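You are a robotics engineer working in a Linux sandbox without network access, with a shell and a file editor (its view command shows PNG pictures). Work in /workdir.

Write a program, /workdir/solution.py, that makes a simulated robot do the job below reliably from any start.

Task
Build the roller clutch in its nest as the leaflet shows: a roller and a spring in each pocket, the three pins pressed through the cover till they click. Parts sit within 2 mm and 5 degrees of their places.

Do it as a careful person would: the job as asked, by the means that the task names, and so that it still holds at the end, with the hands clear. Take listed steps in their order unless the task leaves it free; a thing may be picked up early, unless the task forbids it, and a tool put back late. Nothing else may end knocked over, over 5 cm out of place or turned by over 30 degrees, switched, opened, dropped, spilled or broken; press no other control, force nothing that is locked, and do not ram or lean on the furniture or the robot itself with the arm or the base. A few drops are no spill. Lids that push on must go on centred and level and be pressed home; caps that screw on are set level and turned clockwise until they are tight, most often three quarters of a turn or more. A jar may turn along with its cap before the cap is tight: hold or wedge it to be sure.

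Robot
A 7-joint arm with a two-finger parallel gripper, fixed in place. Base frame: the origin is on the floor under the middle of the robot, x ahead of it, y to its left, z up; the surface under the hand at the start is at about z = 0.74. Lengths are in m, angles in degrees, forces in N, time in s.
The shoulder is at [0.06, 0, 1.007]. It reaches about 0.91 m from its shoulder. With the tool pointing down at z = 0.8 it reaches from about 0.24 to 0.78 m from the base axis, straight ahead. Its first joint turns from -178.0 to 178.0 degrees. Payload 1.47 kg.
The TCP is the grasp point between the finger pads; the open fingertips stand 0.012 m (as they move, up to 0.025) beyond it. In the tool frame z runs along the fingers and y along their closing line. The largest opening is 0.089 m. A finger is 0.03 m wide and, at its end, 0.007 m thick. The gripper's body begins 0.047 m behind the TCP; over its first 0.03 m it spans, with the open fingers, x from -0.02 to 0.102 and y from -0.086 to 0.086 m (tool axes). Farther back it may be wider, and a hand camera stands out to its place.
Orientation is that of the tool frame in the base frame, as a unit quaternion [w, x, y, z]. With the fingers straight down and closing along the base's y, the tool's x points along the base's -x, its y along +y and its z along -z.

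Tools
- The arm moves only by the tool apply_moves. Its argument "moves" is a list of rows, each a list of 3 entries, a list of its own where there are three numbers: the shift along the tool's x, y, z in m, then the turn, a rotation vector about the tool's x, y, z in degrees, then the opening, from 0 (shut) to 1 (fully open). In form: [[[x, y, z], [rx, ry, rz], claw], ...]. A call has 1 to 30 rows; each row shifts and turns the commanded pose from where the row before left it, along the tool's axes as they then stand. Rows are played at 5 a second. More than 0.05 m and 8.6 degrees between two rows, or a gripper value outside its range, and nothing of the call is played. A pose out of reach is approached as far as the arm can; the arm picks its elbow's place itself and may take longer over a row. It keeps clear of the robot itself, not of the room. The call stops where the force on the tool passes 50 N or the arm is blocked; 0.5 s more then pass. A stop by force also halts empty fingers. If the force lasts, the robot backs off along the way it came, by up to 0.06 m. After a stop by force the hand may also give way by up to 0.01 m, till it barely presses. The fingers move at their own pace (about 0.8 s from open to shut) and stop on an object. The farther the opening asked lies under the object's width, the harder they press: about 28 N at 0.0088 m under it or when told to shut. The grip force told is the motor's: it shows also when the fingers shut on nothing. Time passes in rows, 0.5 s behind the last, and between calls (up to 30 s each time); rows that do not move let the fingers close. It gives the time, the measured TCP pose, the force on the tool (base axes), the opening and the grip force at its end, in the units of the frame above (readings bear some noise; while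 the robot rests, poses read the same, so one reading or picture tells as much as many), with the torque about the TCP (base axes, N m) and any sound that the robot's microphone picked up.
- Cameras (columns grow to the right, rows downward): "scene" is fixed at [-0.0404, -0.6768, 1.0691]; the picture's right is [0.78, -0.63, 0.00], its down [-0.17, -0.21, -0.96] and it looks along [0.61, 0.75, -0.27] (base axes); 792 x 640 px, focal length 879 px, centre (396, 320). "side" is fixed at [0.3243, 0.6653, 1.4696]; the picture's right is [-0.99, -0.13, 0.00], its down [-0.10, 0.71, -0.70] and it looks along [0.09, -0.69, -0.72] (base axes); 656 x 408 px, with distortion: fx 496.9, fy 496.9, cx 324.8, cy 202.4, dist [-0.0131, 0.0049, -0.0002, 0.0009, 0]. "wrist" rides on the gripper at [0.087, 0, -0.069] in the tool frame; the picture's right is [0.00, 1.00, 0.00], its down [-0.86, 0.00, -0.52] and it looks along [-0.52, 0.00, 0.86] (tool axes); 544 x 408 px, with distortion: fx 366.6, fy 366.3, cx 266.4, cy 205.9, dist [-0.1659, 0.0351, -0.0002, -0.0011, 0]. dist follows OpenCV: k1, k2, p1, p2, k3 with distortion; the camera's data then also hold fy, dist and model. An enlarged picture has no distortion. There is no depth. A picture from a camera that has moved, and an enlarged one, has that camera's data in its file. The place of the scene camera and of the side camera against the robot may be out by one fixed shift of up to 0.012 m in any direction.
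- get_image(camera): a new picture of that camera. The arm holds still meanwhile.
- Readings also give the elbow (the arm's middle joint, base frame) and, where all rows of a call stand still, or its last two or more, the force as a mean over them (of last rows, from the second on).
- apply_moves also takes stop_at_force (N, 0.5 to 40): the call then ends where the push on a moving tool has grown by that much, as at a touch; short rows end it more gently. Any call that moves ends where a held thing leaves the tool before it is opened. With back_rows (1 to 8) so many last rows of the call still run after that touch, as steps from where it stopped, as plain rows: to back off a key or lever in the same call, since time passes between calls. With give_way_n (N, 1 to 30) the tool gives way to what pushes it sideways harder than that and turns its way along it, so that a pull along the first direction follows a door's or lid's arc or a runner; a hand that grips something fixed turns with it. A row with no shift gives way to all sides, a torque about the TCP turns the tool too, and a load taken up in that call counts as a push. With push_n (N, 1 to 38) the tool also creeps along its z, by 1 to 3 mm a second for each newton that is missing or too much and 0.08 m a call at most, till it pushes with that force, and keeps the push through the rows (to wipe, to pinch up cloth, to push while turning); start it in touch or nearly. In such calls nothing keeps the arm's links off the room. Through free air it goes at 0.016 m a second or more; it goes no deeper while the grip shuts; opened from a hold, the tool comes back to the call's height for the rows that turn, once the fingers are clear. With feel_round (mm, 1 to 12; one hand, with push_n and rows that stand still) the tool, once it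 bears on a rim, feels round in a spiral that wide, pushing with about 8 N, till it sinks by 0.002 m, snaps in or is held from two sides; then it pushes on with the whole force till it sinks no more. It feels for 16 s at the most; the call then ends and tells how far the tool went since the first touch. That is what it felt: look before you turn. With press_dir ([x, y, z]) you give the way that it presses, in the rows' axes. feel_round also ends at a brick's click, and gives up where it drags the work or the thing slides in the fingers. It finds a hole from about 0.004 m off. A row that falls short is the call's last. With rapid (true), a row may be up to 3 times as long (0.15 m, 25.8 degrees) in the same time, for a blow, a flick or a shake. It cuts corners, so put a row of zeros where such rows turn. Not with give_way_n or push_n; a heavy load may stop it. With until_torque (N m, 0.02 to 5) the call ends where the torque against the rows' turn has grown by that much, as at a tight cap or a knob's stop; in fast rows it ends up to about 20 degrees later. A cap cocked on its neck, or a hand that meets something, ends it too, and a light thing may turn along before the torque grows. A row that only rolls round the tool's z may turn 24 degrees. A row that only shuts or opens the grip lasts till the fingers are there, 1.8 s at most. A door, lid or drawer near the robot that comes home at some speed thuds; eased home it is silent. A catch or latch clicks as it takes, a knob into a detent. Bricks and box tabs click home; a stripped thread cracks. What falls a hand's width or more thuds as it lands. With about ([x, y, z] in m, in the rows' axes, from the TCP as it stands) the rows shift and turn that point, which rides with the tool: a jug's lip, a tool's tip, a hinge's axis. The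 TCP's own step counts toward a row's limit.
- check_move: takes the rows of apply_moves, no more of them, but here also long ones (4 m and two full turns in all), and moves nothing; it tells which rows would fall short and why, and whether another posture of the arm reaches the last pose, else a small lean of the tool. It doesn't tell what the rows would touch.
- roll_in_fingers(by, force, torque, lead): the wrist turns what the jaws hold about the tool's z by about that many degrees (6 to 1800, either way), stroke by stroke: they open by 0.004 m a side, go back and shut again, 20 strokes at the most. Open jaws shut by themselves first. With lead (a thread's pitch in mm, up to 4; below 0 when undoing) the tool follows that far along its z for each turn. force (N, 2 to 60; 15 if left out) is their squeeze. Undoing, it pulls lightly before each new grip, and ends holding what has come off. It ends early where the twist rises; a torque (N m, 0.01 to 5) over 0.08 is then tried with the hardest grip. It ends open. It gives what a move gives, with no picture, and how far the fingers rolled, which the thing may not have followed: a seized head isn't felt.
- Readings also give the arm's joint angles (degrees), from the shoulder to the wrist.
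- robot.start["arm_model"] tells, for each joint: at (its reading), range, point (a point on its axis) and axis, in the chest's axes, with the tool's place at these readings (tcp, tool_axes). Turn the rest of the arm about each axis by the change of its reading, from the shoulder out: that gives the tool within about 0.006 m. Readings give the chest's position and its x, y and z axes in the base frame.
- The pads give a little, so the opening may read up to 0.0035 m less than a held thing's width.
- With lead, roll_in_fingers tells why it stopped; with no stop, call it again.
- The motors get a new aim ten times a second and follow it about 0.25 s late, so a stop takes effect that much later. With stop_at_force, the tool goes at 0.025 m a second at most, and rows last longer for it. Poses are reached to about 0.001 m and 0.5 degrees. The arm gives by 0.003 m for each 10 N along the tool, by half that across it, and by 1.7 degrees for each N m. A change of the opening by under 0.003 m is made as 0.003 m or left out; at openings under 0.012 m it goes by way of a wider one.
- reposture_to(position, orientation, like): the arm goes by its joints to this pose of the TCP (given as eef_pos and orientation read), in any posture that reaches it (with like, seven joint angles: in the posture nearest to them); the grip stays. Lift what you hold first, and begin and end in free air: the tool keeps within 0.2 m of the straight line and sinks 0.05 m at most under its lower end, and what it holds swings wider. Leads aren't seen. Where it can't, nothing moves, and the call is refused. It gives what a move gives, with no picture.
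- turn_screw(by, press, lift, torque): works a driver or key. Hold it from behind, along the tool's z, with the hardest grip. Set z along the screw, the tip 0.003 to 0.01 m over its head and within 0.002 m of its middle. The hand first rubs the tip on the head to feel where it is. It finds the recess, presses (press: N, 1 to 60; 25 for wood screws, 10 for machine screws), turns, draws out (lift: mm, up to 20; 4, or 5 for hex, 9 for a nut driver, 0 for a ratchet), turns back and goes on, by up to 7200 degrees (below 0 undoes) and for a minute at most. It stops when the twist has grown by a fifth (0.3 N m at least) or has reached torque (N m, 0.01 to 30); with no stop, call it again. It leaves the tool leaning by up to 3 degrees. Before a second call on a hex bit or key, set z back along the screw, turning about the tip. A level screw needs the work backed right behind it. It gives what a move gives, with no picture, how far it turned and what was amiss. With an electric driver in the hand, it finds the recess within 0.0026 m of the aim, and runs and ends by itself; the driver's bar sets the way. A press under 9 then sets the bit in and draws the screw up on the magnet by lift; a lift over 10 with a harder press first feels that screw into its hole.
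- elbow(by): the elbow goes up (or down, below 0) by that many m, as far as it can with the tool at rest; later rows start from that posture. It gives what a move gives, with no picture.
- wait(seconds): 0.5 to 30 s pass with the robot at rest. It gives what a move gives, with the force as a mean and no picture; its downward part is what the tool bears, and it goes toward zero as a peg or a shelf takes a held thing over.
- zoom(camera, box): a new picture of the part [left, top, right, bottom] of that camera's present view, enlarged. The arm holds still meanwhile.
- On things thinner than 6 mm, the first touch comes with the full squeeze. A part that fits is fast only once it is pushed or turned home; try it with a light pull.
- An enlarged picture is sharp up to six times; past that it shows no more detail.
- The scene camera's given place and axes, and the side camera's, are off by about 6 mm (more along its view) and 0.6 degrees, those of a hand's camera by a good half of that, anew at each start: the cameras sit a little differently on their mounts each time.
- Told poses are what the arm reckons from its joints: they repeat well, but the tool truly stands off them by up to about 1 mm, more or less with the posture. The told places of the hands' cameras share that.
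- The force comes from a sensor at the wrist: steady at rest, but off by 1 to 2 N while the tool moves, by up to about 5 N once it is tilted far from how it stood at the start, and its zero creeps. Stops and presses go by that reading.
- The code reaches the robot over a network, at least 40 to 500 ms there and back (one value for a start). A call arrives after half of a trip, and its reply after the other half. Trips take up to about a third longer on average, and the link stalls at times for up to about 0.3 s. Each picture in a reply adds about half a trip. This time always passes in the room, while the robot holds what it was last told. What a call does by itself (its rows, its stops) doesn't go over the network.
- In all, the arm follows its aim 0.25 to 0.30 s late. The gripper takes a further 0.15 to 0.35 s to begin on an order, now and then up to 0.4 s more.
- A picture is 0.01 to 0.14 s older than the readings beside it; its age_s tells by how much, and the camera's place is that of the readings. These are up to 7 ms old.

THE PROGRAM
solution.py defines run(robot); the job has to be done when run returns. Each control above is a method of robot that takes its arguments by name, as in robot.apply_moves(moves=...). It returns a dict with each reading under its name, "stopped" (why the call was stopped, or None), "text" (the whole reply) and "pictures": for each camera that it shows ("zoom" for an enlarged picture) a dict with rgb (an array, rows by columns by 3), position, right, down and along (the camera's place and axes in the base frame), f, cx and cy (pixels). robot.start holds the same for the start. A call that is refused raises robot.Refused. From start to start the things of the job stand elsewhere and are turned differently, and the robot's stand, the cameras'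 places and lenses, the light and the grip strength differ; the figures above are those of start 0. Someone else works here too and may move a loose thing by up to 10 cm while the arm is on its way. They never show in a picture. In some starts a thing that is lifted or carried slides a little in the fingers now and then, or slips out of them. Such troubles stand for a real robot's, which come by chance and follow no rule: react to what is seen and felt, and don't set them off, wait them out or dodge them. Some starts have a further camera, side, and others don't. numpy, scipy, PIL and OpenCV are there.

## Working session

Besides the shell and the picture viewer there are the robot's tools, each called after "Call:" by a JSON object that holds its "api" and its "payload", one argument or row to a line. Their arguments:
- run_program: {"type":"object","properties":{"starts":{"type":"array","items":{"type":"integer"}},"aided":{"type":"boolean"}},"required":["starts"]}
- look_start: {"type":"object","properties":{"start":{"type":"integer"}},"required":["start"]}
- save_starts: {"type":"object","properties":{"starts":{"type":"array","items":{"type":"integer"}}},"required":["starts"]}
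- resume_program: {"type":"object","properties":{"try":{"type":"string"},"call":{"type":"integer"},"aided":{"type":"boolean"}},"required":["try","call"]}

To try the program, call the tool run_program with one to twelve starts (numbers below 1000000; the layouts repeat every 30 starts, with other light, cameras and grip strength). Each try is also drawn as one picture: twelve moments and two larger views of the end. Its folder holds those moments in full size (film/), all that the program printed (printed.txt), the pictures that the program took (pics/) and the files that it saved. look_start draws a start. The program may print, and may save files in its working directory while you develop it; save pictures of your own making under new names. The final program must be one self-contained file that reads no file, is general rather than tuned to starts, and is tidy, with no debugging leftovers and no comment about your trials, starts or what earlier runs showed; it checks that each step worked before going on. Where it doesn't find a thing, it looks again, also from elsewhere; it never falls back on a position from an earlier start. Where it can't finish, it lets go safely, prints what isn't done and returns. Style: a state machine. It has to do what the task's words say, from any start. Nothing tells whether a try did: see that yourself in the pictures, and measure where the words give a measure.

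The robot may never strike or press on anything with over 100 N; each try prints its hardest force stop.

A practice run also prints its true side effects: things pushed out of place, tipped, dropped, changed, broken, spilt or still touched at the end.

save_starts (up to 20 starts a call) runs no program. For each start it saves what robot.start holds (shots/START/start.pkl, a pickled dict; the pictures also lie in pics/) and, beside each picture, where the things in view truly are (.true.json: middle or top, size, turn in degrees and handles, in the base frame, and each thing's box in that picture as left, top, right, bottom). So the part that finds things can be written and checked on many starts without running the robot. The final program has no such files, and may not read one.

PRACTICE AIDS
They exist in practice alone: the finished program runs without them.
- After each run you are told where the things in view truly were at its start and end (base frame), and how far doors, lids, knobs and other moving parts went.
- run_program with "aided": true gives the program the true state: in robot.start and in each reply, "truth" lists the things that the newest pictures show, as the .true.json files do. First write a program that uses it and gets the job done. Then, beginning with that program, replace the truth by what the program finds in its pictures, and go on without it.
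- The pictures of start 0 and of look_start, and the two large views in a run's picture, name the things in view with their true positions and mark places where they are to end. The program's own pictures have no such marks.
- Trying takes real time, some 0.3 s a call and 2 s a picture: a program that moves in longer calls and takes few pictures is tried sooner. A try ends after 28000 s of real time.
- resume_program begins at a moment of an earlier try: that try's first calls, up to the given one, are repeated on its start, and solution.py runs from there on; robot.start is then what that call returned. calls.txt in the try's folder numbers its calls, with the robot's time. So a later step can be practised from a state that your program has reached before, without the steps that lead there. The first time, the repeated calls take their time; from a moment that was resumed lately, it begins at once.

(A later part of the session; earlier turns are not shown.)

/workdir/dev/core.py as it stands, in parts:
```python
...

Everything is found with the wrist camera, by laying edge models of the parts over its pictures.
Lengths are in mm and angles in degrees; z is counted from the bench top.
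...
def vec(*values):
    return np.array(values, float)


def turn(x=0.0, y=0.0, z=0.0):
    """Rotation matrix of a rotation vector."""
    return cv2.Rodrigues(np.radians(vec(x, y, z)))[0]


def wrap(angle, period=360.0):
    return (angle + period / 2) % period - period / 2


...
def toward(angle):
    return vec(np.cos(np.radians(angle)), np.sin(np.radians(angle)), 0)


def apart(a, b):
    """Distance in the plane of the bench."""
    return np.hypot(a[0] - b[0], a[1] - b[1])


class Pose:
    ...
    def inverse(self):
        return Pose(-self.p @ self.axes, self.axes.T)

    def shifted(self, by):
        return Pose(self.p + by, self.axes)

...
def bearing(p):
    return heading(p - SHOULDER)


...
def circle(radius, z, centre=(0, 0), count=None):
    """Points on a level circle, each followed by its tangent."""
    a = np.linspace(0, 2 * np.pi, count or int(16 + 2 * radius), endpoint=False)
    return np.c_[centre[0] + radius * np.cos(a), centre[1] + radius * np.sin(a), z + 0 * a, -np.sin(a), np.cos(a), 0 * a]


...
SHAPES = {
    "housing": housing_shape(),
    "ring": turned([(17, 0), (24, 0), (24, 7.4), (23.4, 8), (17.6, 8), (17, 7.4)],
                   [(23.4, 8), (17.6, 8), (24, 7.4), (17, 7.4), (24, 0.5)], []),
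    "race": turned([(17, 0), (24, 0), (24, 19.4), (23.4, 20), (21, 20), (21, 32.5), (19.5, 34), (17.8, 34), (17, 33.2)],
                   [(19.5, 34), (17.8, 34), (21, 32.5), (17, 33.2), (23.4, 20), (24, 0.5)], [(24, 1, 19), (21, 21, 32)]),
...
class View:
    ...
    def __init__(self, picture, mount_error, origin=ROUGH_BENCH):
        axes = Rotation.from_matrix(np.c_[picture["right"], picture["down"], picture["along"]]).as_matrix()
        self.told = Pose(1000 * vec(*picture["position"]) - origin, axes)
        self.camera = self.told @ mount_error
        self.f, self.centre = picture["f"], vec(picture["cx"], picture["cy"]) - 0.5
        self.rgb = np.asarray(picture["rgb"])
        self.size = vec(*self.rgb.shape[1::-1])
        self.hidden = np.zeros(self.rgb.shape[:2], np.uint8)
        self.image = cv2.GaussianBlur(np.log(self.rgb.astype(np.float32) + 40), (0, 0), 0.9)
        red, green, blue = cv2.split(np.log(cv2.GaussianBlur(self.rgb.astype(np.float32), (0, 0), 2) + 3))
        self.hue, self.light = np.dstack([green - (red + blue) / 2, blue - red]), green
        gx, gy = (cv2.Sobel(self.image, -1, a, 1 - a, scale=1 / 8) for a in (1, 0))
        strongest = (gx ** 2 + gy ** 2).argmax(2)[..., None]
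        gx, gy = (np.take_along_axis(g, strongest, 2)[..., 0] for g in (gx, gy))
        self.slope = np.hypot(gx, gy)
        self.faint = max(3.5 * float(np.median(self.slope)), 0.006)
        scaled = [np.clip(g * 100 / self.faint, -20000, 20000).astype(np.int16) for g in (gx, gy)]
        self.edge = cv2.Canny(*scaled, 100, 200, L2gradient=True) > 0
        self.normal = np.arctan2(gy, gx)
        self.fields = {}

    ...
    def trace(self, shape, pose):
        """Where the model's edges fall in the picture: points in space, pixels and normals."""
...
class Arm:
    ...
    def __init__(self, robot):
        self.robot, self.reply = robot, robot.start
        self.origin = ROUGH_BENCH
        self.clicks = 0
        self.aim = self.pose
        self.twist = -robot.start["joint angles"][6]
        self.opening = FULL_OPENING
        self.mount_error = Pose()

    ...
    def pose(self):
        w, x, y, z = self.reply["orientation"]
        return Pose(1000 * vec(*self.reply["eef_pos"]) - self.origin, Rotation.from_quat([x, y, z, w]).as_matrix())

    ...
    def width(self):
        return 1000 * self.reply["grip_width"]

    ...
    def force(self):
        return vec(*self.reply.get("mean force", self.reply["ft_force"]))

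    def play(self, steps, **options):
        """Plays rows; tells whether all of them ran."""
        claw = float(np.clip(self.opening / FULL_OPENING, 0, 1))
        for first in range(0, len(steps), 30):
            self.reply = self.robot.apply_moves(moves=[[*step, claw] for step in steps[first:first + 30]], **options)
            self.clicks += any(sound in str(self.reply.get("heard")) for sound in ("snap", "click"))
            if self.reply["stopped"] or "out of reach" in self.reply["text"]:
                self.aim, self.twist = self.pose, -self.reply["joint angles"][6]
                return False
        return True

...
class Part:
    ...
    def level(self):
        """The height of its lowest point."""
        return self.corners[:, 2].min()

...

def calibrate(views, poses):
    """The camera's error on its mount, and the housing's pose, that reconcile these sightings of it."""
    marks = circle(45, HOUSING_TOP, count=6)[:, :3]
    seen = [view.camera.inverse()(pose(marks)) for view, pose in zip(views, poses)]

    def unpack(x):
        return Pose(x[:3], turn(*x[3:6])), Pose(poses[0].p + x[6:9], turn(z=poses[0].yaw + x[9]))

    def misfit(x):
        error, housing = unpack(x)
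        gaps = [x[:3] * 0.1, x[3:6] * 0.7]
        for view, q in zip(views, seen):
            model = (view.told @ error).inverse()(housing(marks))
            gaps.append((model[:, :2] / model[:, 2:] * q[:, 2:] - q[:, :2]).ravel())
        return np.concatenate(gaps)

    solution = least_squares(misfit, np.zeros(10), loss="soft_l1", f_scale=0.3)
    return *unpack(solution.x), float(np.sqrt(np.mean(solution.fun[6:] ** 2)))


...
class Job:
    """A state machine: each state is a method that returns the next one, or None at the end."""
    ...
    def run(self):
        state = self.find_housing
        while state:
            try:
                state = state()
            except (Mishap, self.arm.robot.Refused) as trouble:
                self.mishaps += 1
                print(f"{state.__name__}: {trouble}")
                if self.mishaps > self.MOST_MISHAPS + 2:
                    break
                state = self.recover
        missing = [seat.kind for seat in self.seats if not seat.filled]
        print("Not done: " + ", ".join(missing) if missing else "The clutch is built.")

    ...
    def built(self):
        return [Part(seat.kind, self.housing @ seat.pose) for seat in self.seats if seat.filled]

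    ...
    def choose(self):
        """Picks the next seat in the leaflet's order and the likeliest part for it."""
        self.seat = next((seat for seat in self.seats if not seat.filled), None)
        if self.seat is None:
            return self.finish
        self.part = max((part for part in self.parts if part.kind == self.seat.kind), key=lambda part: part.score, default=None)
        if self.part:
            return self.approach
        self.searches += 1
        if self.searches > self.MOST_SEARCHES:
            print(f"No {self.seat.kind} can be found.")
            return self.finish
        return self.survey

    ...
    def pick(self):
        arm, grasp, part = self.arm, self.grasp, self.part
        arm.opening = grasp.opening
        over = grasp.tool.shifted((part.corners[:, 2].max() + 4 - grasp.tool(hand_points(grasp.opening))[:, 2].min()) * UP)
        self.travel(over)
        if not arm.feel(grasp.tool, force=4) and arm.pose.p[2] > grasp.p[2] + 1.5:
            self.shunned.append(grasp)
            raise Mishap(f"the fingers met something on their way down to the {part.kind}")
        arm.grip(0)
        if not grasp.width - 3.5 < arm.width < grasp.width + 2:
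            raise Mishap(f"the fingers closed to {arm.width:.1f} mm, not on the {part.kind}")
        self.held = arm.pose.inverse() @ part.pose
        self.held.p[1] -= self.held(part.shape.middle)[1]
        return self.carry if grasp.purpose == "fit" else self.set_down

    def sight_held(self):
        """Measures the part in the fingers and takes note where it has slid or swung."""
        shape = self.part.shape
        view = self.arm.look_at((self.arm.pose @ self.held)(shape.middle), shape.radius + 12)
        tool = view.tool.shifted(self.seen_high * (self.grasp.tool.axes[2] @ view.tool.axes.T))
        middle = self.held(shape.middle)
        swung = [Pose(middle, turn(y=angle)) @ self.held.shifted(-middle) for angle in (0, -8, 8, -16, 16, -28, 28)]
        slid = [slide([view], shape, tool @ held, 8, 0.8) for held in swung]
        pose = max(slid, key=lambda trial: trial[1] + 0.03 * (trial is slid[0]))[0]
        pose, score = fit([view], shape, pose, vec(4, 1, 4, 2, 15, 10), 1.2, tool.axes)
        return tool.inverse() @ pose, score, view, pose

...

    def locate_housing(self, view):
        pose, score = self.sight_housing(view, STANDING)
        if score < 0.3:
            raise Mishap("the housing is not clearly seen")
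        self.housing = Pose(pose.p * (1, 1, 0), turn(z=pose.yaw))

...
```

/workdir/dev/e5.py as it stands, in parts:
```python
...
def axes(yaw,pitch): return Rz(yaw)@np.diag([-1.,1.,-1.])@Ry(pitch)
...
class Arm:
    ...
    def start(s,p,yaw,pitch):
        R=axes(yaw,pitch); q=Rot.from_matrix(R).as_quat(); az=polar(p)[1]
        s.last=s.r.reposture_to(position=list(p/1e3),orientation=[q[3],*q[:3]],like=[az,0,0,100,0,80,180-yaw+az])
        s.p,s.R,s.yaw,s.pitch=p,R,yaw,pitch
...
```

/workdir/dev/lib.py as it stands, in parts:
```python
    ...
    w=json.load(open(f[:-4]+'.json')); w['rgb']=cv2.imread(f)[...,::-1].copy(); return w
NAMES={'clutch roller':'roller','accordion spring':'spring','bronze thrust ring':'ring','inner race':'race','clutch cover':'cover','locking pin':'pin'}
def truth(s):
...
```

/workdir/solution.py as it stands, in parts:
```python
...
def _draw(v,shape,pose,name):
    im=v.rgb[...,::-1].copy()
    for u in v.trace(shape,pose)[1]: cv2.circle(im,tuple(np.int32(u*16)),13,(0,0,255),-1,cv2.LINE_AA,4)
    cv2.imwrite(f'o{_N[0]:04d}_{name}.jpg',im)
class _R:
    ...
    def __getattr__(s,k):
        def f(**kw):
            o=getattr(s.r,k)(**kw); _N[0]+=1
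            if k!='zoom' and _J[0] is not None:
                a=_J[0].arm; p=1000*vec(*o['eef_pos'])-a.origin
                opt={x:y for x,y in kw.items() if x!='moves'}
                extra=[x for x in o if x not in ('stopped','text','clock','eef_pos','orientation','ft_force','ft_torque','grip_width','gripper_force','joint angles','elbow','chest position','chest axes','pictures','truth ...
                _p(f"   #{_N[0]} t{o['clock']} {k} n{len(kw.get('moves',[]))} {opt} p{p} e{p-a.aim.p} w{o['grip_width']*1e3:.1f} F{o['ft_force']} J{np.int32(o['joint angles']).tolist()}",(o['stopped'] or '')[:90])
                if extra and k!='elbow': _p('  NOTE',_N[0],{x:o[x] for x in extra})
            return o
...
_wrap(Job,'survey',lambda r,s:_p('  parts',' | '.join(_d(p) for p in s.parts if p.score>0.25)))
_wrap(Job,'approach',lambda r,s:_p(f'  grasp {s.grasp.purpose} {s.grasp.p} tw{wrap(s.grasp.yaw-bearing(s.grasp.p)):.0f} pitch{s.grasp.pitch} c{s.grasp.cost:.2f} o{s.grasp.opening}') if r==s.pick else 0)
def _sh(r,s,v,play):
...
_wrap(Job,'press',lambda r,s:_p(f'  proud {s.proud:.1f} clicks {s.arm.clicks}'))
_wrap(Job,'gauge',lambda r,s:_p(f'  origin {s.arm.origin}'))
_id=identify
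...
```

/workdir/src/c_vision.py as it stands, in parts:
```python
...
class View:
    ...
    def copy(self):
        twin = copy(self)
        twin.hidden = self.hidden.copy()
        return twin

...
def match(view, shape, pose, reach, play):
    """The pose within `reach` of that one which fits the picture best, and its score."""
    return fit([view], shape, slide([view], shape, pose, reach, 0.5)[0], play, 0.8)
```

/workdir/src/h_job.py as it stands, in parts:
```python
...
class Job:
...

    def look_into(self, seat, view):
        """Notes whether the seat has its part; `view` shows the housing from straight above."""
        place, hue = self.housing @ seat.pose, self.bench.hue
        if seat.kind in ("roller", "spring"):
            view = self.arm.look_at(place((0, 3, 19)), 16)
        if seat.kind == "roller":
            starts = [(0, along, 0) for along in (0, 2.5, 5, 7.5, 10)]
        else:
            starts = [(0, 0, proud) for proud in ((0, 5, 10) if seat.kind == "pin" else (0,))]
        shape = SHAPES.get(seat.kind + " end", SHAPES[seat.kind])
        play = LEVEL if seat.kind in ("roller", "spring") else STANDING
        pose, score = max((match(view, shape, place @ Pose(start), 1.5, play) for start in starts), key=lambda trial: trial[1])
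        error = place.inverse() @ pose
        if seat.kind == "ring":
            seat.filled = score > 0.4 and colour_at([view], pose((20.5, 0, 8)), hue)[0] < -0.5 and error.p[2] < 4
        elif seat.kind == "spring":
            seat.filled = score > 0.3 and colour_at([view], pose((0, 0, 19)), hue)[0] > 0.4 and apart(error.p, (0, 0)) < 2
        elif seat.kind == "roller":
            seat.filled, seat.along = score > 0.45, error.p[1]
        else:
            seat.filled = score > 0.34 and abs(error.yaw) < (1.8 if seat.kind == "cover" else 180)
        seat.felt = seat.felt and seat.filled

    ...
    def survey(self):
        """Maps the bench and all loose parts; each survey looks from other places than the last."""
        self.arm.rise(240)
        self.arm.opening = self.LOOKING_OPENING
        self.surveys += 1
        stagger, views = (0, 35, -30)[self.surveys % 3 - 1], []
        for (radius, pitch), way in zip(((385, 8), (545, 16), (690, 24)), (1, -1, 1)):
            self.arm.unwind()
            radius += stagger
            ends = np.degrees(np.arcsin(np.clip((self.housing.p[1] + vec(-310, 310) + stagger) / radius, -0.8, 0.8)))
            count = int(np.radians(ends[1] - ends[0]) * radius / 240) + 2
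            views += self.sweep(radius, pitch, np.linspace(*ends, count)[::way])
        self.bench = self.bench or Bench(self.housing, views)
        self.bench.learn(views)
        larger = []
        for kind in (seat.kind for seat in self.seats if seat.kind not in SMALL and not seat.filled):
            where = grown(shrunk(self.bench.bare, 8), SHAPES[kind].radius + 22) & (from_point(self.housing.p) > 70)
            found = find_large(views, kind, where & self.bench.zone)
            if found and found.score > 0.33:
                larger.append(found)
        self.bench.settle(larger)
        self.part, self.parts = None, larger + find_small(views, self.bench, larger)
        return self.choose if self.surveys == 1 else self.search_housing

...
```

```bash
cd /workdir; cat > dev/dbg.py <<'E'


# ================= development logging
import time as _t, os as _os, sys as _sys, random as _random
_CFG=dict(drop=0,displace=0,drops=0,stop=99,mishaps=5)
#CFG
np.set_printoptions(precision=2,suppress=True,linewidth=200)
_LOG=open('log.txt','w'); _N=[0]; _J=[None]; _T={}; _RNG=_random.Random(); _L={}
_NAMES={'clutch roller':'roller','accordion spring':'spring','bronze thrust ring':'ring','inner race':'race','clutch cover':'cover','locking pin':'pin'}
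def _p(*a): print(*a,file=_LOG,flush=True)
def _draw(v,shape,pose,name):
    im=v.rgb[...,::-1].copy()
    for u in v.trace(shape,pose)[1]: cv2.circle(im,tuple(np.int32(u*16)),13,(0,0,255),-1,cv2.LINE_AA,4)
    cv2.imwrite(f'o{_N[0]:04d}_{name}.jpg',im)
def _things(o):
    t=o.get('truth') or []
    if isinstance(t,dict): t=t.get('things',[])
    return [(_NAMES[x['name']],np.array(x['centre'])*1e3-[0,0,740],x['yaw'],x['tilt']) for x in t if x['name'] in _NAMES]
class _R:
    def __init__(s,r): s.r=r; s.start=r.start; s.Refused=r.Refused; s.drops=0
    def __getattr__(s,k):
        def f(**kw):
            j=_J[0]; o=None
            if k=='apply_moves' and j.arm.gripped and s.drops<_CFG['drops'] and _L.get('state') in('carry','insert'):
                rows=kw['moves']; rate=_CFG['drop'].get(j.part.kind,0) if isinstance(_CFG['drop'],dict) else _CFG['drop']
                at=next((i for i in range(len(rows)) if _RNG.random()<rate),None)
                if at is not None:
                    s.drops+=1; w=(j.arm.width+3.5)/89
                    cut=rows[:at]+[[r[0],r[1],w] for r in (rows[at:at+3]+[[[0,0,0],[0,0,0],0]]*3)[:4]]
                    o=dict(s.r.apply_moves(**{**kw,'moves':cut[:30]})); o['stopped']='INJECTED the held thing left the tool'
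            if o is None: o=getattr(s.r,k)(**kw)
            _N[0]+=1
            if k=='zoom': _T['now']=_things(o); _T.setdefault('all',[]).extend(_T['now'])
            else:
                a=j.arm; p=1000*vec(*o['eef_pos'])-a.origin
                opt={x:y for x,y in kw.items() if x not in('moves','position','orientation','like')}
                extra=[x for x in o if x not in ('stopped','text','clock','eef_pos','orientation','ft_force','ft_torque','grip_width','gripper_force','joint angles','elbow','chest position','chest axes','pictures','truth','mean force',"joints allow a turn about the tool's z of") and not x.startswith('stopped in')]
                _p(f"   #{_N[0]} t{o['clock']} {k} n{len(kw.get('moves',[]))} {opt or ''} p{np.round(p,1)} e{np.round(p-a.aim.p,1)} w{o['grip_width']*1e3:.1f} F{o['ft_force']} J{np.int32(o['joint angles']).tolist()}",(o['stopped'] or '')[:90])
                if extra and k!='elbow': _p('  NOTE',_N[0],{x:o[x] for x in extra})
            return o
        return f
def _wrap(cls,name,after):
    g=getattr(cls,name)
    def f(*a,**k):
        r=g(*a,**k); after(r,*a,**k); return r
    f.__name__=name; setattr(cls,name,f)
def _locals(cls,name,after):
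    """calls after(locals, result) when the method returns"""
    g=getattr(cls,name); code=g.__code__
    def f(*a,**k):
        box={}
        def prof(fr,ev,arg):
            if ev=='return' and fr.f_code is code: box.update(fr.f_locals)
        old=_sys.getprofile(); _sys.setprofile(prof)
        try: return g(*a,**k)
        finally:
            _sys.setprofile(old)
            try: after(box)
            except Exception as e: _p('  (log)',name,repr(e))
    f.__name__=name; setattr(cls,name,f)
def _state(name):
    g=getattr(Job,name)
    def f(s):
        _L['state']=name
        _p(f"{name} #{_N[0]} {s.seat.kind}{s.seats.index(s.seat)}")
        if name=='survey': _T['all']=[]
        if name=='approach' and s.seats.index(s.seat)>=_CFG['stop']: return s.finish
        try: return g(s)
        except Exception as e: _p('!!',name,repr(e)); raise
    f.__name__=name; setattr(Job,name,f)
def _d(p): return f'{p.kind} {np.round(p.middle,1)} y{p.pose.yaw:.0f} t{p.pose.tilt:.0f}{"m" if np.linalg.det(p.pose.axes)<0 else ""} s{p.score:.2f}'
def _near(kind,p):
    c=[t for t in _T.get('now',[]) if t[0]==kind and np.linalg.norm(t[1]-p)<14]
    return min(c,key=lambda t:np.linalg.norm(t[1]-p)) if c else None
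def _surveyed(r,s):
    _p('  parts',' | '.join(_d(p) for p in s.parts if p.score>0.25))
    seen=[]
    for t in _T['all']:
        if any(np.linalg.norm(t[1]-q)<3 for q in seen): continue
        seen.append(t[1])
        if not any(p.kind==t[0] and np.linalg.norm(p.middle-t[1])<7 for p in s.parts+s.built()):
            _p(f'  MISSED {t[0]} {t[1]} r{apart(t[1],s.housing.p):.0f} y{t[2]} t{t[3]}')
_wrap(Job,'search_housing',_surveyed)
_wrap(Job,'survey',lambda r,s:_surveyed(r,s) if s.surveys==1 else 0)
_wrap(Job,'approach',lambda r,s:_p(f'  grasp {s.grasp.purpose} {s.grasp.p} tw{wrap(s.grasp.yaw-bearing(s.grasp.p)):.0f} pitch{s.grasp.pitch} c{s.grasp.cost:.2f} o{s.grasp.opening}') if r==s.pick else 0)
def _sh(b):
    _p(f"  housing {b['self'].housing.p[:2]} yaw{b['self'].housing.yaw:.2f} z{b['pose'].p[2]:.1f} s{b['score']:.2f}")
_locals(Job,'locate_housing',_sh)
def _hd(b):
    s=b['self']; e=b['held']; h=b['tool'].inverse()@b['pose']; m=b['shape'].middle
    t=_near(s.part.kind,(s.arm.pose@e)(m)); tr=f" true{np.round(s.arm.pose.inverse()(t[1]+[0,0,740]-s.arm.origin)-e(m),1)} t{t[3]}" if t else ''
    _p(f"  held exp{e.p} dfoot{h.p-e.p} dmid{h(m)-e(m)} rot{Rotation.from_matrix(h.axes@e.axes.T).as_rotvec(degrees=True)} s{b['score']:.2f}{tr}"); _draw(b['view'],b['shape'],b['pose'],'held')
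_locals(Job,'sight_held',_hd)
_locals(Job,'insert',lambda b:_p(f"  reached {b['reached']:.1f} offset {np.round(turn(z=-b['self'].housing.yaw-b['seat'].outward)@b['offset'],1)[:2]} slant {b['slant']}"))
def _li(b):
    s,seat,e=b['self'],b['seat'],b['error']; t=_near(seat.kind,b['pose'](SHAPES[seat.kind].middle))
    tr=f" true{np.round(b['place'].inverse()(t[1])-SHAPES[seat.kind].middle,1)} y{wrap(t[2]-b['place'].yaw,180 if seat.kind=='spring' else 120):.0f} t{t[3]}" if t else ''
    _p(f"  seat {seat.kind}{s.seats.index(seat)} {int(seat.filled)} d{np.round(e.p,1)} y{e.yaw:.1f} s{b['score']:.2f}{tr}")
_locals(Job,'look_into',_li)
_locals(Job,'press',lambda b:_p(f"  proud {b['proud']:.1f} clicks {b['arm'].clicks}"))
_wrap(Job,'gauge',lambda r,s:_p(f'  origin {s.arm.origin}'))
_ta=Job.tool_at
def _tool_at(s,foot):
    p=_ta(s,foot)
    if s.seat.kind=='roller' and _CFG['displace']:
        t=_L.setdefault(id(s.seat),_RNG.uniform(1.5,9.3) if _RNG.random()<_CFG['displace'] else 0)
        p=p.shifted(t*toward(s.housing.yaw+s.seat.outward+90))
    return p
Job.tool_at=_tool_at
_id=identify
def identify(views,kinds,spot,level,reach,hue=None):
    r=_id(views,kinds,spot,level,reach,hue)
    if reach==6:
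        t=_near(kinds[0],r.middle if r else spot)
        _p('  inspect',_d(r) if r else None,'foot',r.level.round(1) if r else '','moved',np.round(r.middle-spot,1) if r else '',f'true{t[1]} y{t[2]} t{t[3]}' if t else '')
        if r:
            for i,v in enumerate(views): _draw(v,r.shape,r.pose,f'part{i}')
    return r
_foh=find_on_housing
def find_on_housing(*a):
    r=_foh(*a); _p('  stray',_d(r) if r else None); return r
_cal=reconcile
def reconcile(v,p):
    r=_cal(v,p); _p('  calib',len(v),r[0].p,Rotation.from_matrix(r[0].axes).as_rotvec(degrees=True),r[1].p,r[1].yaw); return r
for _n in ('find_housing','calibrate','survey','search_housing','approach','pick','set_down','carry','insert','press','check','recover','finish'): _state(_n)
def run(robot):
    import resource,traceback
    _RNG.seed(int(np.asarray(robot.start['pictures']['wrist']['rgb'],int).sum())+_CFG.get('seed',0))
    j=Job(_R(robot)); _J[0]=j; j.MOST_MISHAPS=_CFG['mishaps']
    try: j.run()
    except Exception: _p('CRASH',traceback.format_exc()); raise
    _p('cpu',round(_t.process_time()),'done',sum(s.done for s in j.seats),'clock',j.arm.reply['clock'])
E
cat > build.sh <<'E'
#!/bin/sh
# build.sh final | build.sh ["drop=0.02,drops=3"]
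cd /workdir; cat src/[a-h]_*.py > dev/core.py
if [ "$1" = final ]; then cp dev/core.py solution.py; else cat dev/core.py dev/dbg.py | sed "s/^#CFG/_CFG.update($1)/" > solution.py; fi
python3 -m py_compile solution.py
E
./build.sh; python3 -m pyflakes dev/core.py 2>&1 | head; cat > dev/sum.py <<'E'
import sys,re,glob
for d in sorted(glob.glob(f'/workdir/runs/{sys.argv[1]}*')):
    A=open(d+'/log.txt').read().splitlines(); L=[l for l in A if not l.startswith('   #')]; T='\n'.join(L)
    print('==',d.split('/')[-1],L[-1][:60] if L[-1].startswith('cpu') else 'CUT '+L[-1][:100])
    cur='';out=[];st=''
    for i,l in enumerate(A):
        g=re.match(r'(\w+) #(\d+) (\w*)',l)
        if g: cur=g[3]; n=g[2]; st=g[1]
        if l.startswith('!!'): out.append(f'\n  !{cur}#{n} '+re.sub(r"; the commanded.*|Mishap|the move ended early |stopped in |[()']| out of the fingers",'',l[3:])[:80]+('*' if 'INJECTED' in A[i-1]+A[i-2] else ''))
        if l.startswith('  MISSED'): out.append('['+re.sub(r'[ .]+',' ',l.strip())+']')
        g=re.match(r'  stray (.*) s(0\.(3[0-9]|[4-9].))',l)
        if g: out.append('['+re.sub(r' +',' ',l.strip())+']')
        if 'reposture' in l: out.append('[unwind]')
        g=re.match(r'  grasp (shift|erect).*pitch(\d+|-\d+)',l)
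        if g: out.append(f'[{g[1]} {cur} p{g[2]}]')
        g=re.match(r'  held .*dfoot\[(.*?)\] dmid.*rot\[(.*?)\] s(\S+)(.*)',l)
        if g:
            a=[float(x) for x in g[1].split()]; r=[float(x) for x in g[2].split()]
            if abs(a[0]*.77+a[2]*.64)>1.5 or abs(a[2])>2.5 or abs(r[1])>3 or float(g[3])<0.35: out.append(f'[slid {cur}#{n} x{a[0]:.1f} z{a[2]:.1f} r{r[1]:.0f} s{g[3]}{re.sub(" +"," ",g[4])}]')
        g=re.match(r'  reached (\S+) offset \[(.*?)\] slant (\d+)',l)
        if g and (any(float(x) for x in g[2].split()) or g[3]!='0'): out.append(f'[{cur} {",".join(g[2].split())}{" slant" if g[3]!="0" else ""}]')
        g=re.match(r'  proud (\S+)',l)
        if g and abs(float(g[1]))>0.9: out.append(f'[{cur} PROUD {g[1]}]')
        g=re.match(r'  inspect (None|.* s0.[0-3])',l)
        if g: out.append(f'[unseen {cur}#{n}]')
    print(' ',' '.join(out))
    P={};Q={}
    for g in re.finditer(r'seat (\w+) 1 d\[(.*?)\] y(\S+) s\S+(?: true.*y(\S+))?',T): P[g[1]]=g
    print('  t',*[g[2].split()[1] for k,g in P.items() if k[:2]=='ro'],'| yaw',*[g[3]+(f'({g[4]})' if g[4] else '') for k,g in P.items() if k[0] in'sc'],'| snaps',T.count("'snap'"))
E
```

```text
python3.13: No module named pyflakes
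```

```bash
cd /workdir; cat > dev/lint.py <<'E'
import ast,builtins,sys,re
src=open('/workdir/dev/core.py').read(); tree=ast.parse(src)
stores={n.id for n in ast.walk(tree) if isinstance(n,ast.Name) and isinstance(n.ctx,ast.Store)}|{n.arg for n in ast.walk(tree) if isinstance(n,ast.arg)}
defs={n.name for n in ast.walk(tree) if isinstance(n,(ast.FunctionDef,ast.ClassDef))}
imps={(a.asname or a.name) for n in ast.walk(tree) if isinstance(n,(ast.Import,ast.ImportFrom)) for a in n.names}
loads={n.id for n in ast.walk(tree) if isinstance(n,ast.Name) and isinstance(n.ctx,ast.Load)}
attrs={n.attr for n in ast.walk(tree) if isinstance(n,ast.Attribute) and isinstance(n.ctx,ast.Load)}
sattrs={n.attr for n in ast.walk(tree) if isinstance(n,ast.Attribute) and isinstance(n.ctx,ast.Store)}
print('undefined',loads-stores-defs-imps-set(dir(builtins)))
print('unused',(stores|defs|imps|sattrs)-loads-attrs)
own={n.attr for n in ast.walk(tree) if isinstance(n,ast.Attribute) and re.search(r'\b(self|arm|seat|part|grasp|hold|view|bench)$',ast.unparse(n.value))}
print('attrs?',own-defs-sattrs-stores)
print('long',[i+1 for i,l in enumerate(src.splitlines()) if len(l)>130])
E
python3 dev/lint.py
```

```text
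undefined {'trouble'}
unused {'_', '__matmul__', '__call__'}
attrs? set()
long [1224]
```

Call:
{"api": "run_program", "payload": {
  "starts": [2,3,11,5,6,8,9,12],
  "aided": true
}}

```text
start 2: the program ran to its end; ended at 857 s after 506 calls; force stops 0; side effects: none; picture: runs/014_start2/film.png
truly, at the start (base frame, m): clutch roller middle [0.598, 0.052, 0.749], turned -180.0 degrees; accordion spring middle [0.568, 0.27, 0.749], turned 19.0 degrees; clutch roller middle [0.739, 0.286, 0.749], turned 175.0 degrees; accordion spring middle [0.691, 0.296, 0.749], turned -21.0 degrees; clutch roller middle [0.483, 0.057, 0.749], turned -32.0 degrees; accordion spring middle [0.438, 0.377, 0.749], turned -34.0 degrees; clutch roller middle [0.302, 0.281, 0.749], turned 1.0 degrees; accordion spring middle [0.653, 0.299, 0.745], turned -2.0 degrees; clutch roller middle [0.556, 0.03, 0.749], turned 107.0 degrees; accordion spring middle [0.729, 0.228, 0.749], turned -101.0 degrees; clutch roller middle [0.393, 0.307, 0.749], turned -169.0 degrees; accordion spring middle [0.419, 0.255, 0.749], turned -157.0 degrees; bronze thrust ring middle [0.73, 0.019, 0.744], turned 95.0 degrees; inner race middle [0.504, -0.097, 0.757], turned 14.0 degrees; clutch cover middle [0.483, -0.257, 0.748], turned 9.0 degrees; locking pin middle [0.594, -0.098, 0.752], turned 12.0 degrees
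truly, at the end (base frame, m): clutch roller middle [0.542, 0.185, 0.773], turned 142.0 degrees; accordion spring middle [0.6, 0.163, 0.773], turned -30.0 degrees; clutch roller middle [0.594, 0.185, 0.773], turned -178.0 degrees; accordion spring middle [0.589, 0.194, 0.773], turned 30.0 degrees; clutch roller middle [0.542, 0.155, 0.773], turned -9.0 degrees; accordion spring middle [0.547, 0.144, 0.773], turned 30.0 degrees; clutch roller middle [0.568, 0.139, 0.773], turned 44.0 degrees; accordion spring middle [0.557, 0.2, 0.773], turned 91.0 degrees; clutch roller middle [0.568, 0.2, 0.773], turned -172.0 degrees; accordion spring middle [0.579, 0.14, 0.773], turned -90.0 degrees; clutch roller middle [0.594, 0.154, 0.773], turned 123.0 degrees; accordion spring middle [0.536, 0.176, 0.773], turned 150.0 degrees; bronze thrust ring middle [0.569, 0.17, 0.76], turned -15.0 degrees; inner race middle [0.569, 0.169, 0.781], turned 43.0 degrees; clutch cover middle [0.568, 0.169, 0.793], turned 30.0 degrees; locking pin middle [0.584, 0.209, 0.787], turned 90.0 degrees
The clutch is built.

start 3: the program ran to its end; ended at 797 s after 591 calls; force stops 0; side effects: none; picture: runs/014_start3/film.png
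truly, at the start (base frame, m): clutch roller middle [0.505, 0.038, 0.749], turned -41.0 degrees; accordion spring middle [0.538, 0.22, 0.749], turned -30.0 degrees; clutch roller middle [0.691, 0.209, 0.749], turned -141.0 degrees; accordion spring middle [0.675, 0.097, 0.749], turned 131.0 degrees; clutch roller middle [0.704, 0.333, 0.749], turned -166.0 degrees; accordion spring middle [0.318, 0.307, 0.749], turned -92.0 degrees; clutch roller middle [0.369, 0.227, 0.749], turned -79.0 degrees; accordion spring middle [0.739, 0.29, 0.749], turned 150.0 degrees; clutch roller middle [0.723, 0.237, 0.749], turned -133.0 degrees; accordion spring middle [0.414, 0.248, 0.749], turned 163.0 degrees; clutch roller middle [0.468, 0.005, 0.749], turned -156.0 degrees; accordion spring middle [0.667, 0.158, 0.749], turned 160.0 degrees; bronze thrust ring middle [0.423, -0.132, 0.744], turned -49.0 degrees; inner race middle [0.408, 0.117, 0.757], turned 76.0 degrees; clutch cover middle [0.643, -0.046, 0.748], turned 0.0 degrees; locking pin middle [0.505, 0.002, 0.752], turned 0.0 degrees
truly, at the end (base frame, m): clutch roller middle [0.569, 0.089, 0.773], turned 76.0 degrees; accordion spring middle [0.579, 0.089, 0.773], turned 92.0 degrees; clutch roller middle [0.595, 0.135, 0.773], turned -168.0 degrees; accordion spring middle [0.589, 0.144, 0.773], turned -151.0 degrees; clutch roller middle [0.569, 0.149, 0.773], turned -110.0 degrees; accordion spring middle [0.536, 0.125, 0.773], turned 150.0 degrees; clutch roller middle [0.543, 0.134, 0.773], turned -151.0 degrees; accordion spring middle [0.6, 0.113, 0.773], turned 149.0 degrees; clutch roller middle [0.542, 0.104, 0.773], turned -170.0 degrees; accordion spring middle [0.558, 0.15, 0.773], turned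 -90.0 degrees; clutch roller middle [0.595, 0.104, 0.773], turned 71.0 degrees; accordion spring middle [0.547, 0.095, 0.773], turned -147.0 degrees; bronze thrust ring middle [0.569, 0.12, 0.76], turned -17.0 degrees; inner race middle [0.569, 0.119, 0.781], turned 69.0 degrees; clutch cover middle [0.569, 0.119, 0.793], turned 30.0 degrees; locking pin middle [0.527, 0.114, 0.787], turned 8.0 degrees
The roller is not where it was seen.
The roller is not where it was seen.
The roller is not where it was seen.
The roller is not where it was seen.
The roller is not where it was seen.
The roller is not where it was seen.
The roller is not where it was seen.
The roller is not where it was seen.
The roller is not where it was seen.
The roller is not where it was seen.
The roller is not where it was seen.
approach: the roller cannot be grasped where it is
The clutch is built.

start 11: the program ran to its end; ended at 814 s after 557 calls; force stops 0; side effects: none; picture: runs/014_start11/film.png
truly, at the start (base frame, m): clutch roller middle [0.423, 0.498, 0.749], turned 97.0 degrees; accordion spring middle [0.461, 0.288, 0.749], turned 133.0 degrees; clutch roller middle [0.695, 0.316, 0.749], turned 103.0 degrees; accordion spring middle [0.682, 0.202, 0.749], turned -179.0 degrees; clutch roller middle [0.532, 0.043, 0.749], turned -109.0 degrees; accordion spring middle [0.375, 0.392, 0.749], turned -118.0 degrees; clutch roller middle [0.557, 0.106, 0.749], turned -87.0 degrees; accordion spring middle [0.442, 0.366, 0.749], turned 66.0 degrees; clutch roller middle [0.681, 0.398, 0.749], turned 59.0 degrees; accordion spring middle [0.706, 0.478, 0.749], turned -109.0 degrees; clutch roller middle [0.43, 0.305, 0.749], turned 81.0 degrees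; accordion spring middle [0.697, 0.246, 0.749], turned 142.0 degrees; bronze thrust ring middle [0.422, 0.221, 0.744], turned -129.0 degrees; inner race middle [0.703, -0.119, 0.757], turned -104.0 degrees; clutch cover middle [0.674, 0.054, 0.748], turned 119.0 degrees; locking pin middle [0.605, 0.14, 0.752], turned 16.0 degrees
truly, at the end (base frame, m): clutch roller middle [0.542, 0.236, 0.773], turned 14.0 degrees; accordion spring middle [0.6, 0.214, 0.773], turned 151.0 degrees; clutch roller middle [0.542, 0.205, 0.773], turned 106.0 degrees; accordion spring middle [0.547, 0.195, 0.773], turned -150.0 degrees; clutch roller middle [0.568, 0.19, 0.773], turned -31.0 degrees; accordion spring middle [0.536, 0.226, 0.773], turned 152.0 degrees; clutch roller middle [0.595, 0.205, 0.773], turned -125.0 degrees; accordion spring middle [0.579, 0.189, 0.773], turned 92.0 degrees; clutch roller middle [0.594, 0.235, 0.773], turned 56.0 degrees; accordion spring middle [0.557, 0.25, 0.773], turned -90.0 degrees; clutch roller middle [0.568, 0.25, 0.773], turned 128.0 degrees; accordion spring middle [0.589, 0.244, 0.773], turned 30.0 degrees; bronze thrust ring middle [0.568, 0.22, 0.76], turned -136.0 degrees; inner race middle [0.568, 0.22, 0.781], turned -71.0 degrees; clutch cover middle [0.629, 0.146, 0.77], turned 138.0 degrees; locking pin middle [0.605, 0.141, 0.752], turned 18.0 degrees
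carry: the part slipped out of the fingers
No cover can be found.
Not done: cover, pin, pin, pin

start 5: the program ran to its end; ended at 765 s after 545 calls; force stops 0; side effects: none; picture: runs/014_start5/film.png
truly, at the start (base frame, m): clutch roller middle [0.677, 0.26, 0.749], turned 24.0 degrees; accordion spring middle [0.454, 0.347, 0.749], turned -98.0 degrees; clutch roller middle [0.429, 0.219, 0.749], turned 32.0 degrees; accordion spring middle [0.669, 0.358, 0.749], turned 73.0 degrees; clutch roller middle [0.474, 0.105, 0.749], turned 97.0 degrees; accordion spring middle [0.415, 0.294, 0.749], turned 152.0 degrees; clutch roller middle [0.379, 0.369, 0.749], turned -68.0 degrees; accordion spring middle [0.469, 0.389, 0.749], turned -174.0 degrees; clutch roller middle [0.444, 0.005, 0.749], turned 103.0 degrees; accordion spring middle [0.603, 0.023, 0.749], turned 95.0 degrees; clutch roller middle [0.363, 0.272, 0.749], turned -4.0 degrees; accordion spring middle [0.728, 0.111, 0.749], turned 50.0 degrees; bronze thrust ring middle [0.712, 0.175, 0.744], turned 33.0 degrees; inner race middle [0.514, -0.263, 0.757], turned -133.0 degrees; clutch cover middle [0.516, -0.079, 0.748], turned -17.0 degrees; locking pin middle [0.641, -0.028, 0.752], turned 14.0 degrees
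truly, at the end (base frame, m): clutch roller middle [0.542, 0.154, 0.773], turned 29.0 degrees; accordion spring middle [0.536, 0.175, 0.773], turned 150.0 degrees; clutch roller middle [0.594, 0.185, 0.773], turned 27.0 degrees; accordion spring middle [0.557, 0.2, 0.773], turned 90.0 degrees; clutch roller middle [0.594, 0.155, 0.773], turned 48.0 degrees; accordion spring middle [0.547, 0.145, 0.773], turned -150.0 degrees; clutch roller middle [0.542, 0.185, 0.773], turned -149.0 degrees; accordion spring middle [0.6, 0.164, 0.773], turned 148.0 degrees; clutch roller middle [0.568, 0.14, 0.773], turned -171.0 degrees; accordion spring middle [0.589, 0.195, 0.773], turned -150.0 degrees; clutch roller middle [0.569, 0.2, 0.773], turned 52.0 degrees; accordion spring middle [0.579, 0.139, 0.773], turned 90.0 degrees; bronze thrust ring middle [0.568, 0.17, 0.76], turned -15.0 degrees; inner race middle [0.568, 0.17, 0.781], turned -83.0 degrees; clutch cover middle [0.568, 0.17, 0.793], turned 30.0 degrees; locking pin middle [0.584, 0.209, 0.787], turned 83.0 degrees
The roller is not where it was seen.
approach: the bench has changed
The clutch is built.

start 6: the program ran to its end; ended at 879 s after 565 calls; force stops 1, the hardest at 50 N; side effects: none; picture: runs/014_start6/film.png
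truly, at the start (base frame, m): clutch roller middle [0.359, 0.336, 0.749], turned -66.0 degrees; accordion spring middle [0.601, 0.43, 0.749], turned 131.0 degrees; clutch roller middle [0.572, 0.212, 0.749], turned -107.0 degrees; accordion spring middle [0.419, 0.468, 0.749], turned -128.0 degrees; clutch roller middle [0.401, 0.297, 0.749], turned 143.0 degrees; accordion spring middle [0.707, 0.14, 0.749], turned 63.0 degrees; clutch roller middle [0.503, 0.45, 0.749], turned 107.0 degrees; accordion spring middle [0.427, -0.003, 0.749], turned -19.0 degrees; clutch roller middle [0.438, 0.221, 0.749], turned -159.0 degrees; accordion spring middle [0.735, 0.173, 0.749], turned 116.0 degrees; clutch roller middle [0.452, 0.281, 0.749], turned -66.0 degrees; accordion spring middle [0.643, 0.036, 0.749], turned -10.0 degrees; bronze thrust ring middle [0.71, 0.073, 0.744], turned -152.0 degrees; inner race middle [0.435, -0.102, 0.757], turned 65.0 degrees; clutch cover middle [0.624, -0.063, 0.748], turned -143.0 degrees; locking pin middle [0.513, -0.333, 0.752], turned 47.0 degrees
truly, at the end (base frame, m): clutch roller middle [0.542, 0.104, 0.773], turned -91.0 degrees; accordion spring middle [0.601, 0.43, 0.749], turned 131.0 degrees; clutch roller middle [0.569, 0.15, 0.773], turned -48.0 degrees; accordion spring middle [0.419, 0.468, 0.749], turned -128.0 degrees; clutch roller middle [0.542, 0.135, 0.773], turned 69.0 degrees; accordion spring middle [0.707, 0.14, 0.749], turned 63.0 degrees; clutch roller middle [0.503, 0.45, 0.749], turned 107.0 degrees; accordion spring middle [0.427, -0.003, 0.749], turned -19.0 degrees; clutch roller middle [0.568, 0.089, 0.773], turned -94.0 degrees; accordion spring middle [0.735, 0.173, 0.749], turned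 116.0 degrees; clutch roller middle [0.595, 0.105, 0.773], turned -129.0 degrees; accordion spring middle [0.643, 0.036, 0.749], turned -10.0 degrees; bronze thrust ring middle [0.568, 0.12, 0.76], turned 160.0 degrees; inner race middle [0.568, 0.12, 0.781], turned 98.0 degrees; clutch cover middle [0.624, -0.063, 0.748], turned -143.0 degrees; locking pin middle [0.513, -0.333, 0.752], turned 47.0 degrees
pick: the move ended early (stopped in row 6: the force on the tool passed its limit at 50 N (the readings are from after the stop); the commanded pose is now the measured one)
The roller is not where it was seen.
approach: the bench has changed
The roller is not where it was seen.
approach: the bench has changed
The roller is not where it was seen.
approach: the bench has changed
The roller is not where it was seen.
approach: the bench has changed
The roller is not where it was seen.
The roller is not where it was seen.
approach: the bench has changed
The roller is not where it was seen.
approach: the bench has changed
Not done: roller, spring, spring, spring, spring, spring, spring, cover, pin, pin, pin

start 8: the program ran to its end; ended at 1650 s after 1208 calls; force stops 0; side effects: none; picture: runs/014_start8/film.png
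truly, at the start (base frame, m): clutch roller middle [0.749, 0.164, 0.749], turned 125.0 degrees; accordion spring middle [0.43, 0.084, 0.749], turned 80.0 degrees; clutch roller middle [0.786, 0.191, 0.749], turned -8.0 degrees; accordion spring middle [0.711, 0.095, 0.749], turned -22.0 degrees; clutch roller middle [0.378, 0.251, 0.749], turned -166.0 degrees; accordion spring middle [0.429, 0.258, 0.749], turned 163.0 degrees; clutch roller middle [0.538, -0.16, 0.749], turned -42.0 degrees; accordion spring middle [0.694, 0.026, 0.749], turned -105.0 degrees; clutch roller middle [0.451, 0.01, 0.749], turned -7.0 degrees; accordion spring middle [0.414, 0.114, 0.749], turned 152.0 degrees; clutch roller middle [0.711, 0.197, 0.749], turned -144.0 degrees; accordion spring middle [0.66, -0.081, 0.749], turned 50.0 degrees; bronze thrust ring middle [0.571, -0.468, 0.744], turned -130.0 degrees; inner race middle [0.421, -0.457, 0.757], turned 81.0 degrees; clutch cover middle [0.461, -0.285, 0.748], turned 157.0 degrees; locking pin middle [0.55, -0.258, 0.752], turned -127.0 degrees
truly, at the end (base frame, m): clutch roller middle [0.542, -0.045, 0.773], turned 111.0 degrees; accordion spring middle [0.589, -0.005, 0.773], turned 30.0 degrees; clutch roller middle [0.542, -0.015, 0.773], turned -50.0 degrees; accordion spring middle [0.579, -0.061, 0.773], turned 90.0 degrees; clutch roller middle [0.568, -0.06, 0.773], turned -109.0 degrees; accordion spring middle [0.536, -0.023, 0.773], turned 154.0 degrees; clutch roller middle [0.594, -0.015, 0.773], turned 11.0 degrees; accordion spring middle [0.547, -0.055, 0.773], turned -152.0 degrees; clutch roller middle [0.594, -0.045, 0.773], turned -34.0 degrees; accordion spring middle [0.6, -0.036, 0.773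], turned 148.0 degrees; clutch roller middle [0.568, 0.0, 0.773], turned 111.0 degrees; accordion spring middle [0.558, 0.001, 0.773], turned -89.0 degrees; bronze thrust ring middle [0.569, -0.03, 0.76], turned -87.0 degrees; inner race middle [0.568, -0.03, 0.781], turned 127.0 degrees; clutch cover middle [0.568, -0.03, 0.793], turned 150.0 degrees; locking pin middle [0.584, 0.009, 0.787], turned -30.0 degrees
set_down: the part slipped out of the fingers
The clutch is built.

start 9: the program ran to its end; ended at 1106 s after 941 calls; force stops 1, the hardest at 50 N; side effects: none; picture: runs/014_start9/film.png
truly, at the start (base frame, m): clutch roller middle [0.394, 0.244, 0.749], turned -119.0 degrees; accordion spring middle [0.721, 0.29, 0.749], turned 88.0 degrees; clutch roller middle [0.431, 0.274, 0.749], turned 69.0 degrees; accordion spring middle [0.532, 0.456, 0.749], turned 120.0 degrees; clutch roller middle [0.459, 0.436, 0.749], turned 53.0 degrees; accordion spring middle [0.501, 0.17, 0.749], turned -98.0 degrees; clutch roller middle [0.408, 0.137, 0.749], turned 59.0 degrees; accordion spring middle [0.445, 0.352, 0.749], turned 113.0 degrees; clutch roller middle [0.51, 0.103, 0.749], turned -178.0 degrees; accordion spring middle [0.569, 0.038, 0.749], turned -32.0 degrees; clutch roller middle [0.449, -0.041, 0.749], turned 56.0 degrees; accordion spring middle [0.779, 0.162, 0.749], turned 97.0 degrees; bronze thrust ring middle [0.506, -0.139, 0.744], turned -153.0 degrees; inner race middle [0.565, -0.286, 0.757], turned -24.0 degrees; clutch cover middle [0.633, -0.072, 0.748], turned 105.0 degrees; locking pin middle [0.518, -0.06, 0.752], turned -169.0 degrees
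truly, at the end (base frame, m): clutch roller middle [0.592, 0.104, 0.773], turned -131.0 degrees; accordion spring middle [0.721, 0.29, 0.749], turned 88.0 degrees; clutch roller middle [0.592, 0.134, 0.773], turned -3.0 degrees; accordion spring middle [0.532, 0.456, 0.749], turned 120.0 degrees; clutch roller middle [0.619, 0.089, 0.773], turned 90.0 degrees; accordion spring middle [0.586, 0.125, 0.773], turned 148.0 degrees; clutch roller middle [0.644, 0.134, 0.773], turned 83.0 degrees; accordion spring middle [0.607, 0.15, 0.773], turned 90.0 degrees; clutch roller middle [0.645, 0.105, 0.773], turned 147.0 degrees; accordion spring middle [0.597, 0.095, 0.773], turned 29.0 degrees; clutch roller middle [0.618, 0.149, 0.773], turned 150.0 degrees; accordion spring middle [0.779, 0.162, 0.749], turned 97.0 degrees; bronze thrust ring middle [0.618, 0.12, 0.76], turned -120.0 degrees; inner race middle [0.618, 0.119, 0.781], turned 18.0 degrees; clutch cover middle [0.633, -0.072, 0.748], turned 105.0 degrees; locking pin middle [0.518, -0.06, 0.752], turned -169.0 degrees
The roller is not where it was seen.
approach: the bench has changed
insert: the roller does not go into its place
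approach: the arm fell short
The roller is not where it was seen.
The roller is not where it was seen.
The roller is not where it was seen.
The roller is not where it was seen.
The roller is not where it was seen.
The roller is not where it was seen.
The roller is not where it was seen.
The roller is not where it was seen.
The roller is not where it was seen.
The roller is not where it was seen.
The roller is not where it was seen.
The roller is not where it was seen.
The roller is not where it was seen.
pick: the fingers met something on their way down to the roller
pick: the move ended early (stopped in row 6: the force on the tool passed its limit at 50 N (the readings are from after the stop); the commanded pose is now the measured one)
The spring is not where it was seen.
approach: the bench has changed
The spring is not where it was seen.
approach: the bench has changed
approach: the spring cannot be grasped where it is
The spring is not where it was seen.
approach: the bench has changed
The spring is not where it was seen.
approach: the bench has changed
Not done: spring, spring, spring, cover, pin, pin, pin

start 12: the program ran to its end; ended at 965 s after 838 calls; force stops 3, the hardest at 50 N; side effects: none; picture: runs/014_start12/film.png
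truly, at the start (base frame, m): clutch roller middle [0.399, 0.467, 0.749], turned -155.0 degrees; accordion spring middle [0.596, 0.304, 0.749], turned -99.0 degrees; clutch roller middle [0.607, 0.556, 0.749], turned -153.0 degrees; accordion spring middle [0.736, 0.405, 0.749], turned 128.0 degrees; clutch roller middle [0.717, 0.183, 0.749], turned -89.0 degrees; accordion spring middle [0.668, 0.412, 0.749], turned -96.0 degrees; clutch roller middle [0.723, 0.149, 0.749], turned -127.0 degrees; accordion spring middle [0.731, 0.3, 0.749], turned -162.0 degrees; clutch roller middle [0.702, 0.333, 0.749], turned -57.0 degrees; accordion spring middle [0.434, 0.272, 0.749], turned 68.0 degrees; clutch roller middle [0.666, 0.367, 0.749], turned 169.0 degrees; accordion spring middle [0.45, 0.232, 0.749], turned 145.0 degrees; bronze thrust ring middle [0.39, 0.036, 0.744], turned -178.0 degrees; inner race middle [0.441, -0.221, 0.757], turned -171.0 degrees; clutch cover middle [0.663, -0.008, 0.748], turned -156.0 degrees; locking pin middle [0.537, 0.005, 0.752], turned -36.0 degrees
truly, at the end (base frame, m): clutch roller middle [0.568, 0.189, 0.773], turned -109.0 degrees; accordion spring middle [0.596, 0.304, 0.749], turned -99.0 degrees; clutch roller middle [0.607, 0.556, 0.749], turned -153.0 degrees; accordion spring middle [0.736, 0.405, 0.749], turned 128.0 degrees; clutch roller middle [0.542, 0.205, 0.773], turned -116.0 degrees; accordion spring middle [0.668, 0.412, 0.749], turned -96.0 degrees; clutch roller middle [0.542, 0.235, 0.773], turned 128.0 degrees; accordion spring middle [0.731, 0.3, 0.749], turned -162.0 degrees; clutch roller middle [0.594, 0.234, 0.773], turned -48.0 degrees; accordion spring middle [0.434, 0.272, 0.749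], turned 68.0 degrees; clutch roller middle [0.568, 0.249, 0.773], turned 99.0 degrees; accordion spring middle [0.45, 0.232, 0.749], turned 145.0 degrees; bronze thrust ring middle [0.568, 0.22, 0.76], turned -133.0 degrees; inner race middle [0.568, 0.219, 0.781], turned -118.0 degrees; clutch cover middle [0.663, -0.008, 0.748], turned -156.0 degrees; locking pin middle [0.537, 0.005, 0.752], turned -36.0 degrees
pick: the fingers closed to 0.0 mm, not on the ring
The ring is not where it was seen.
pick: the fingers met something on their way down to the roller
The roller is not where it was seen.
approach: the bench has changed
pick: the fingers met something on their way down to the roller
The roller is not where it was seen.
The roller is not where it was seen.
The roller is not where it was seen.
approach: the move ended early (stopped in row 5: the force on the tool passed its limit at 50 N (the readings are from after the stop); the commanded pose is now the measured one)
The roller is not where it was seen.
approach: the bench has changed
approach: the move ended early (stopped in row 10: the force on the tool passed its limit at 50 N (the readings are from after the stop); the commanded pose is now the measured one)
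approach: the move ended early (stopped in row 3: the held thing left the tool; the commanded pose is now the measured one)
The roller is not where it was seen.
The roller is not where it was seen.
The roller is not where it was seen.
The roller is not where it was seen.
approach: the move ended early (stopped in row 5: the force on the tool passed its limit at 50 N (the readings are from after the stop); the commanded pose is now the measured one)
pick: the fingers met something on their way down to the roller
Not done: roller, spring, spring, spring, spring, spring, spring, cover, pin, pin, pin
```

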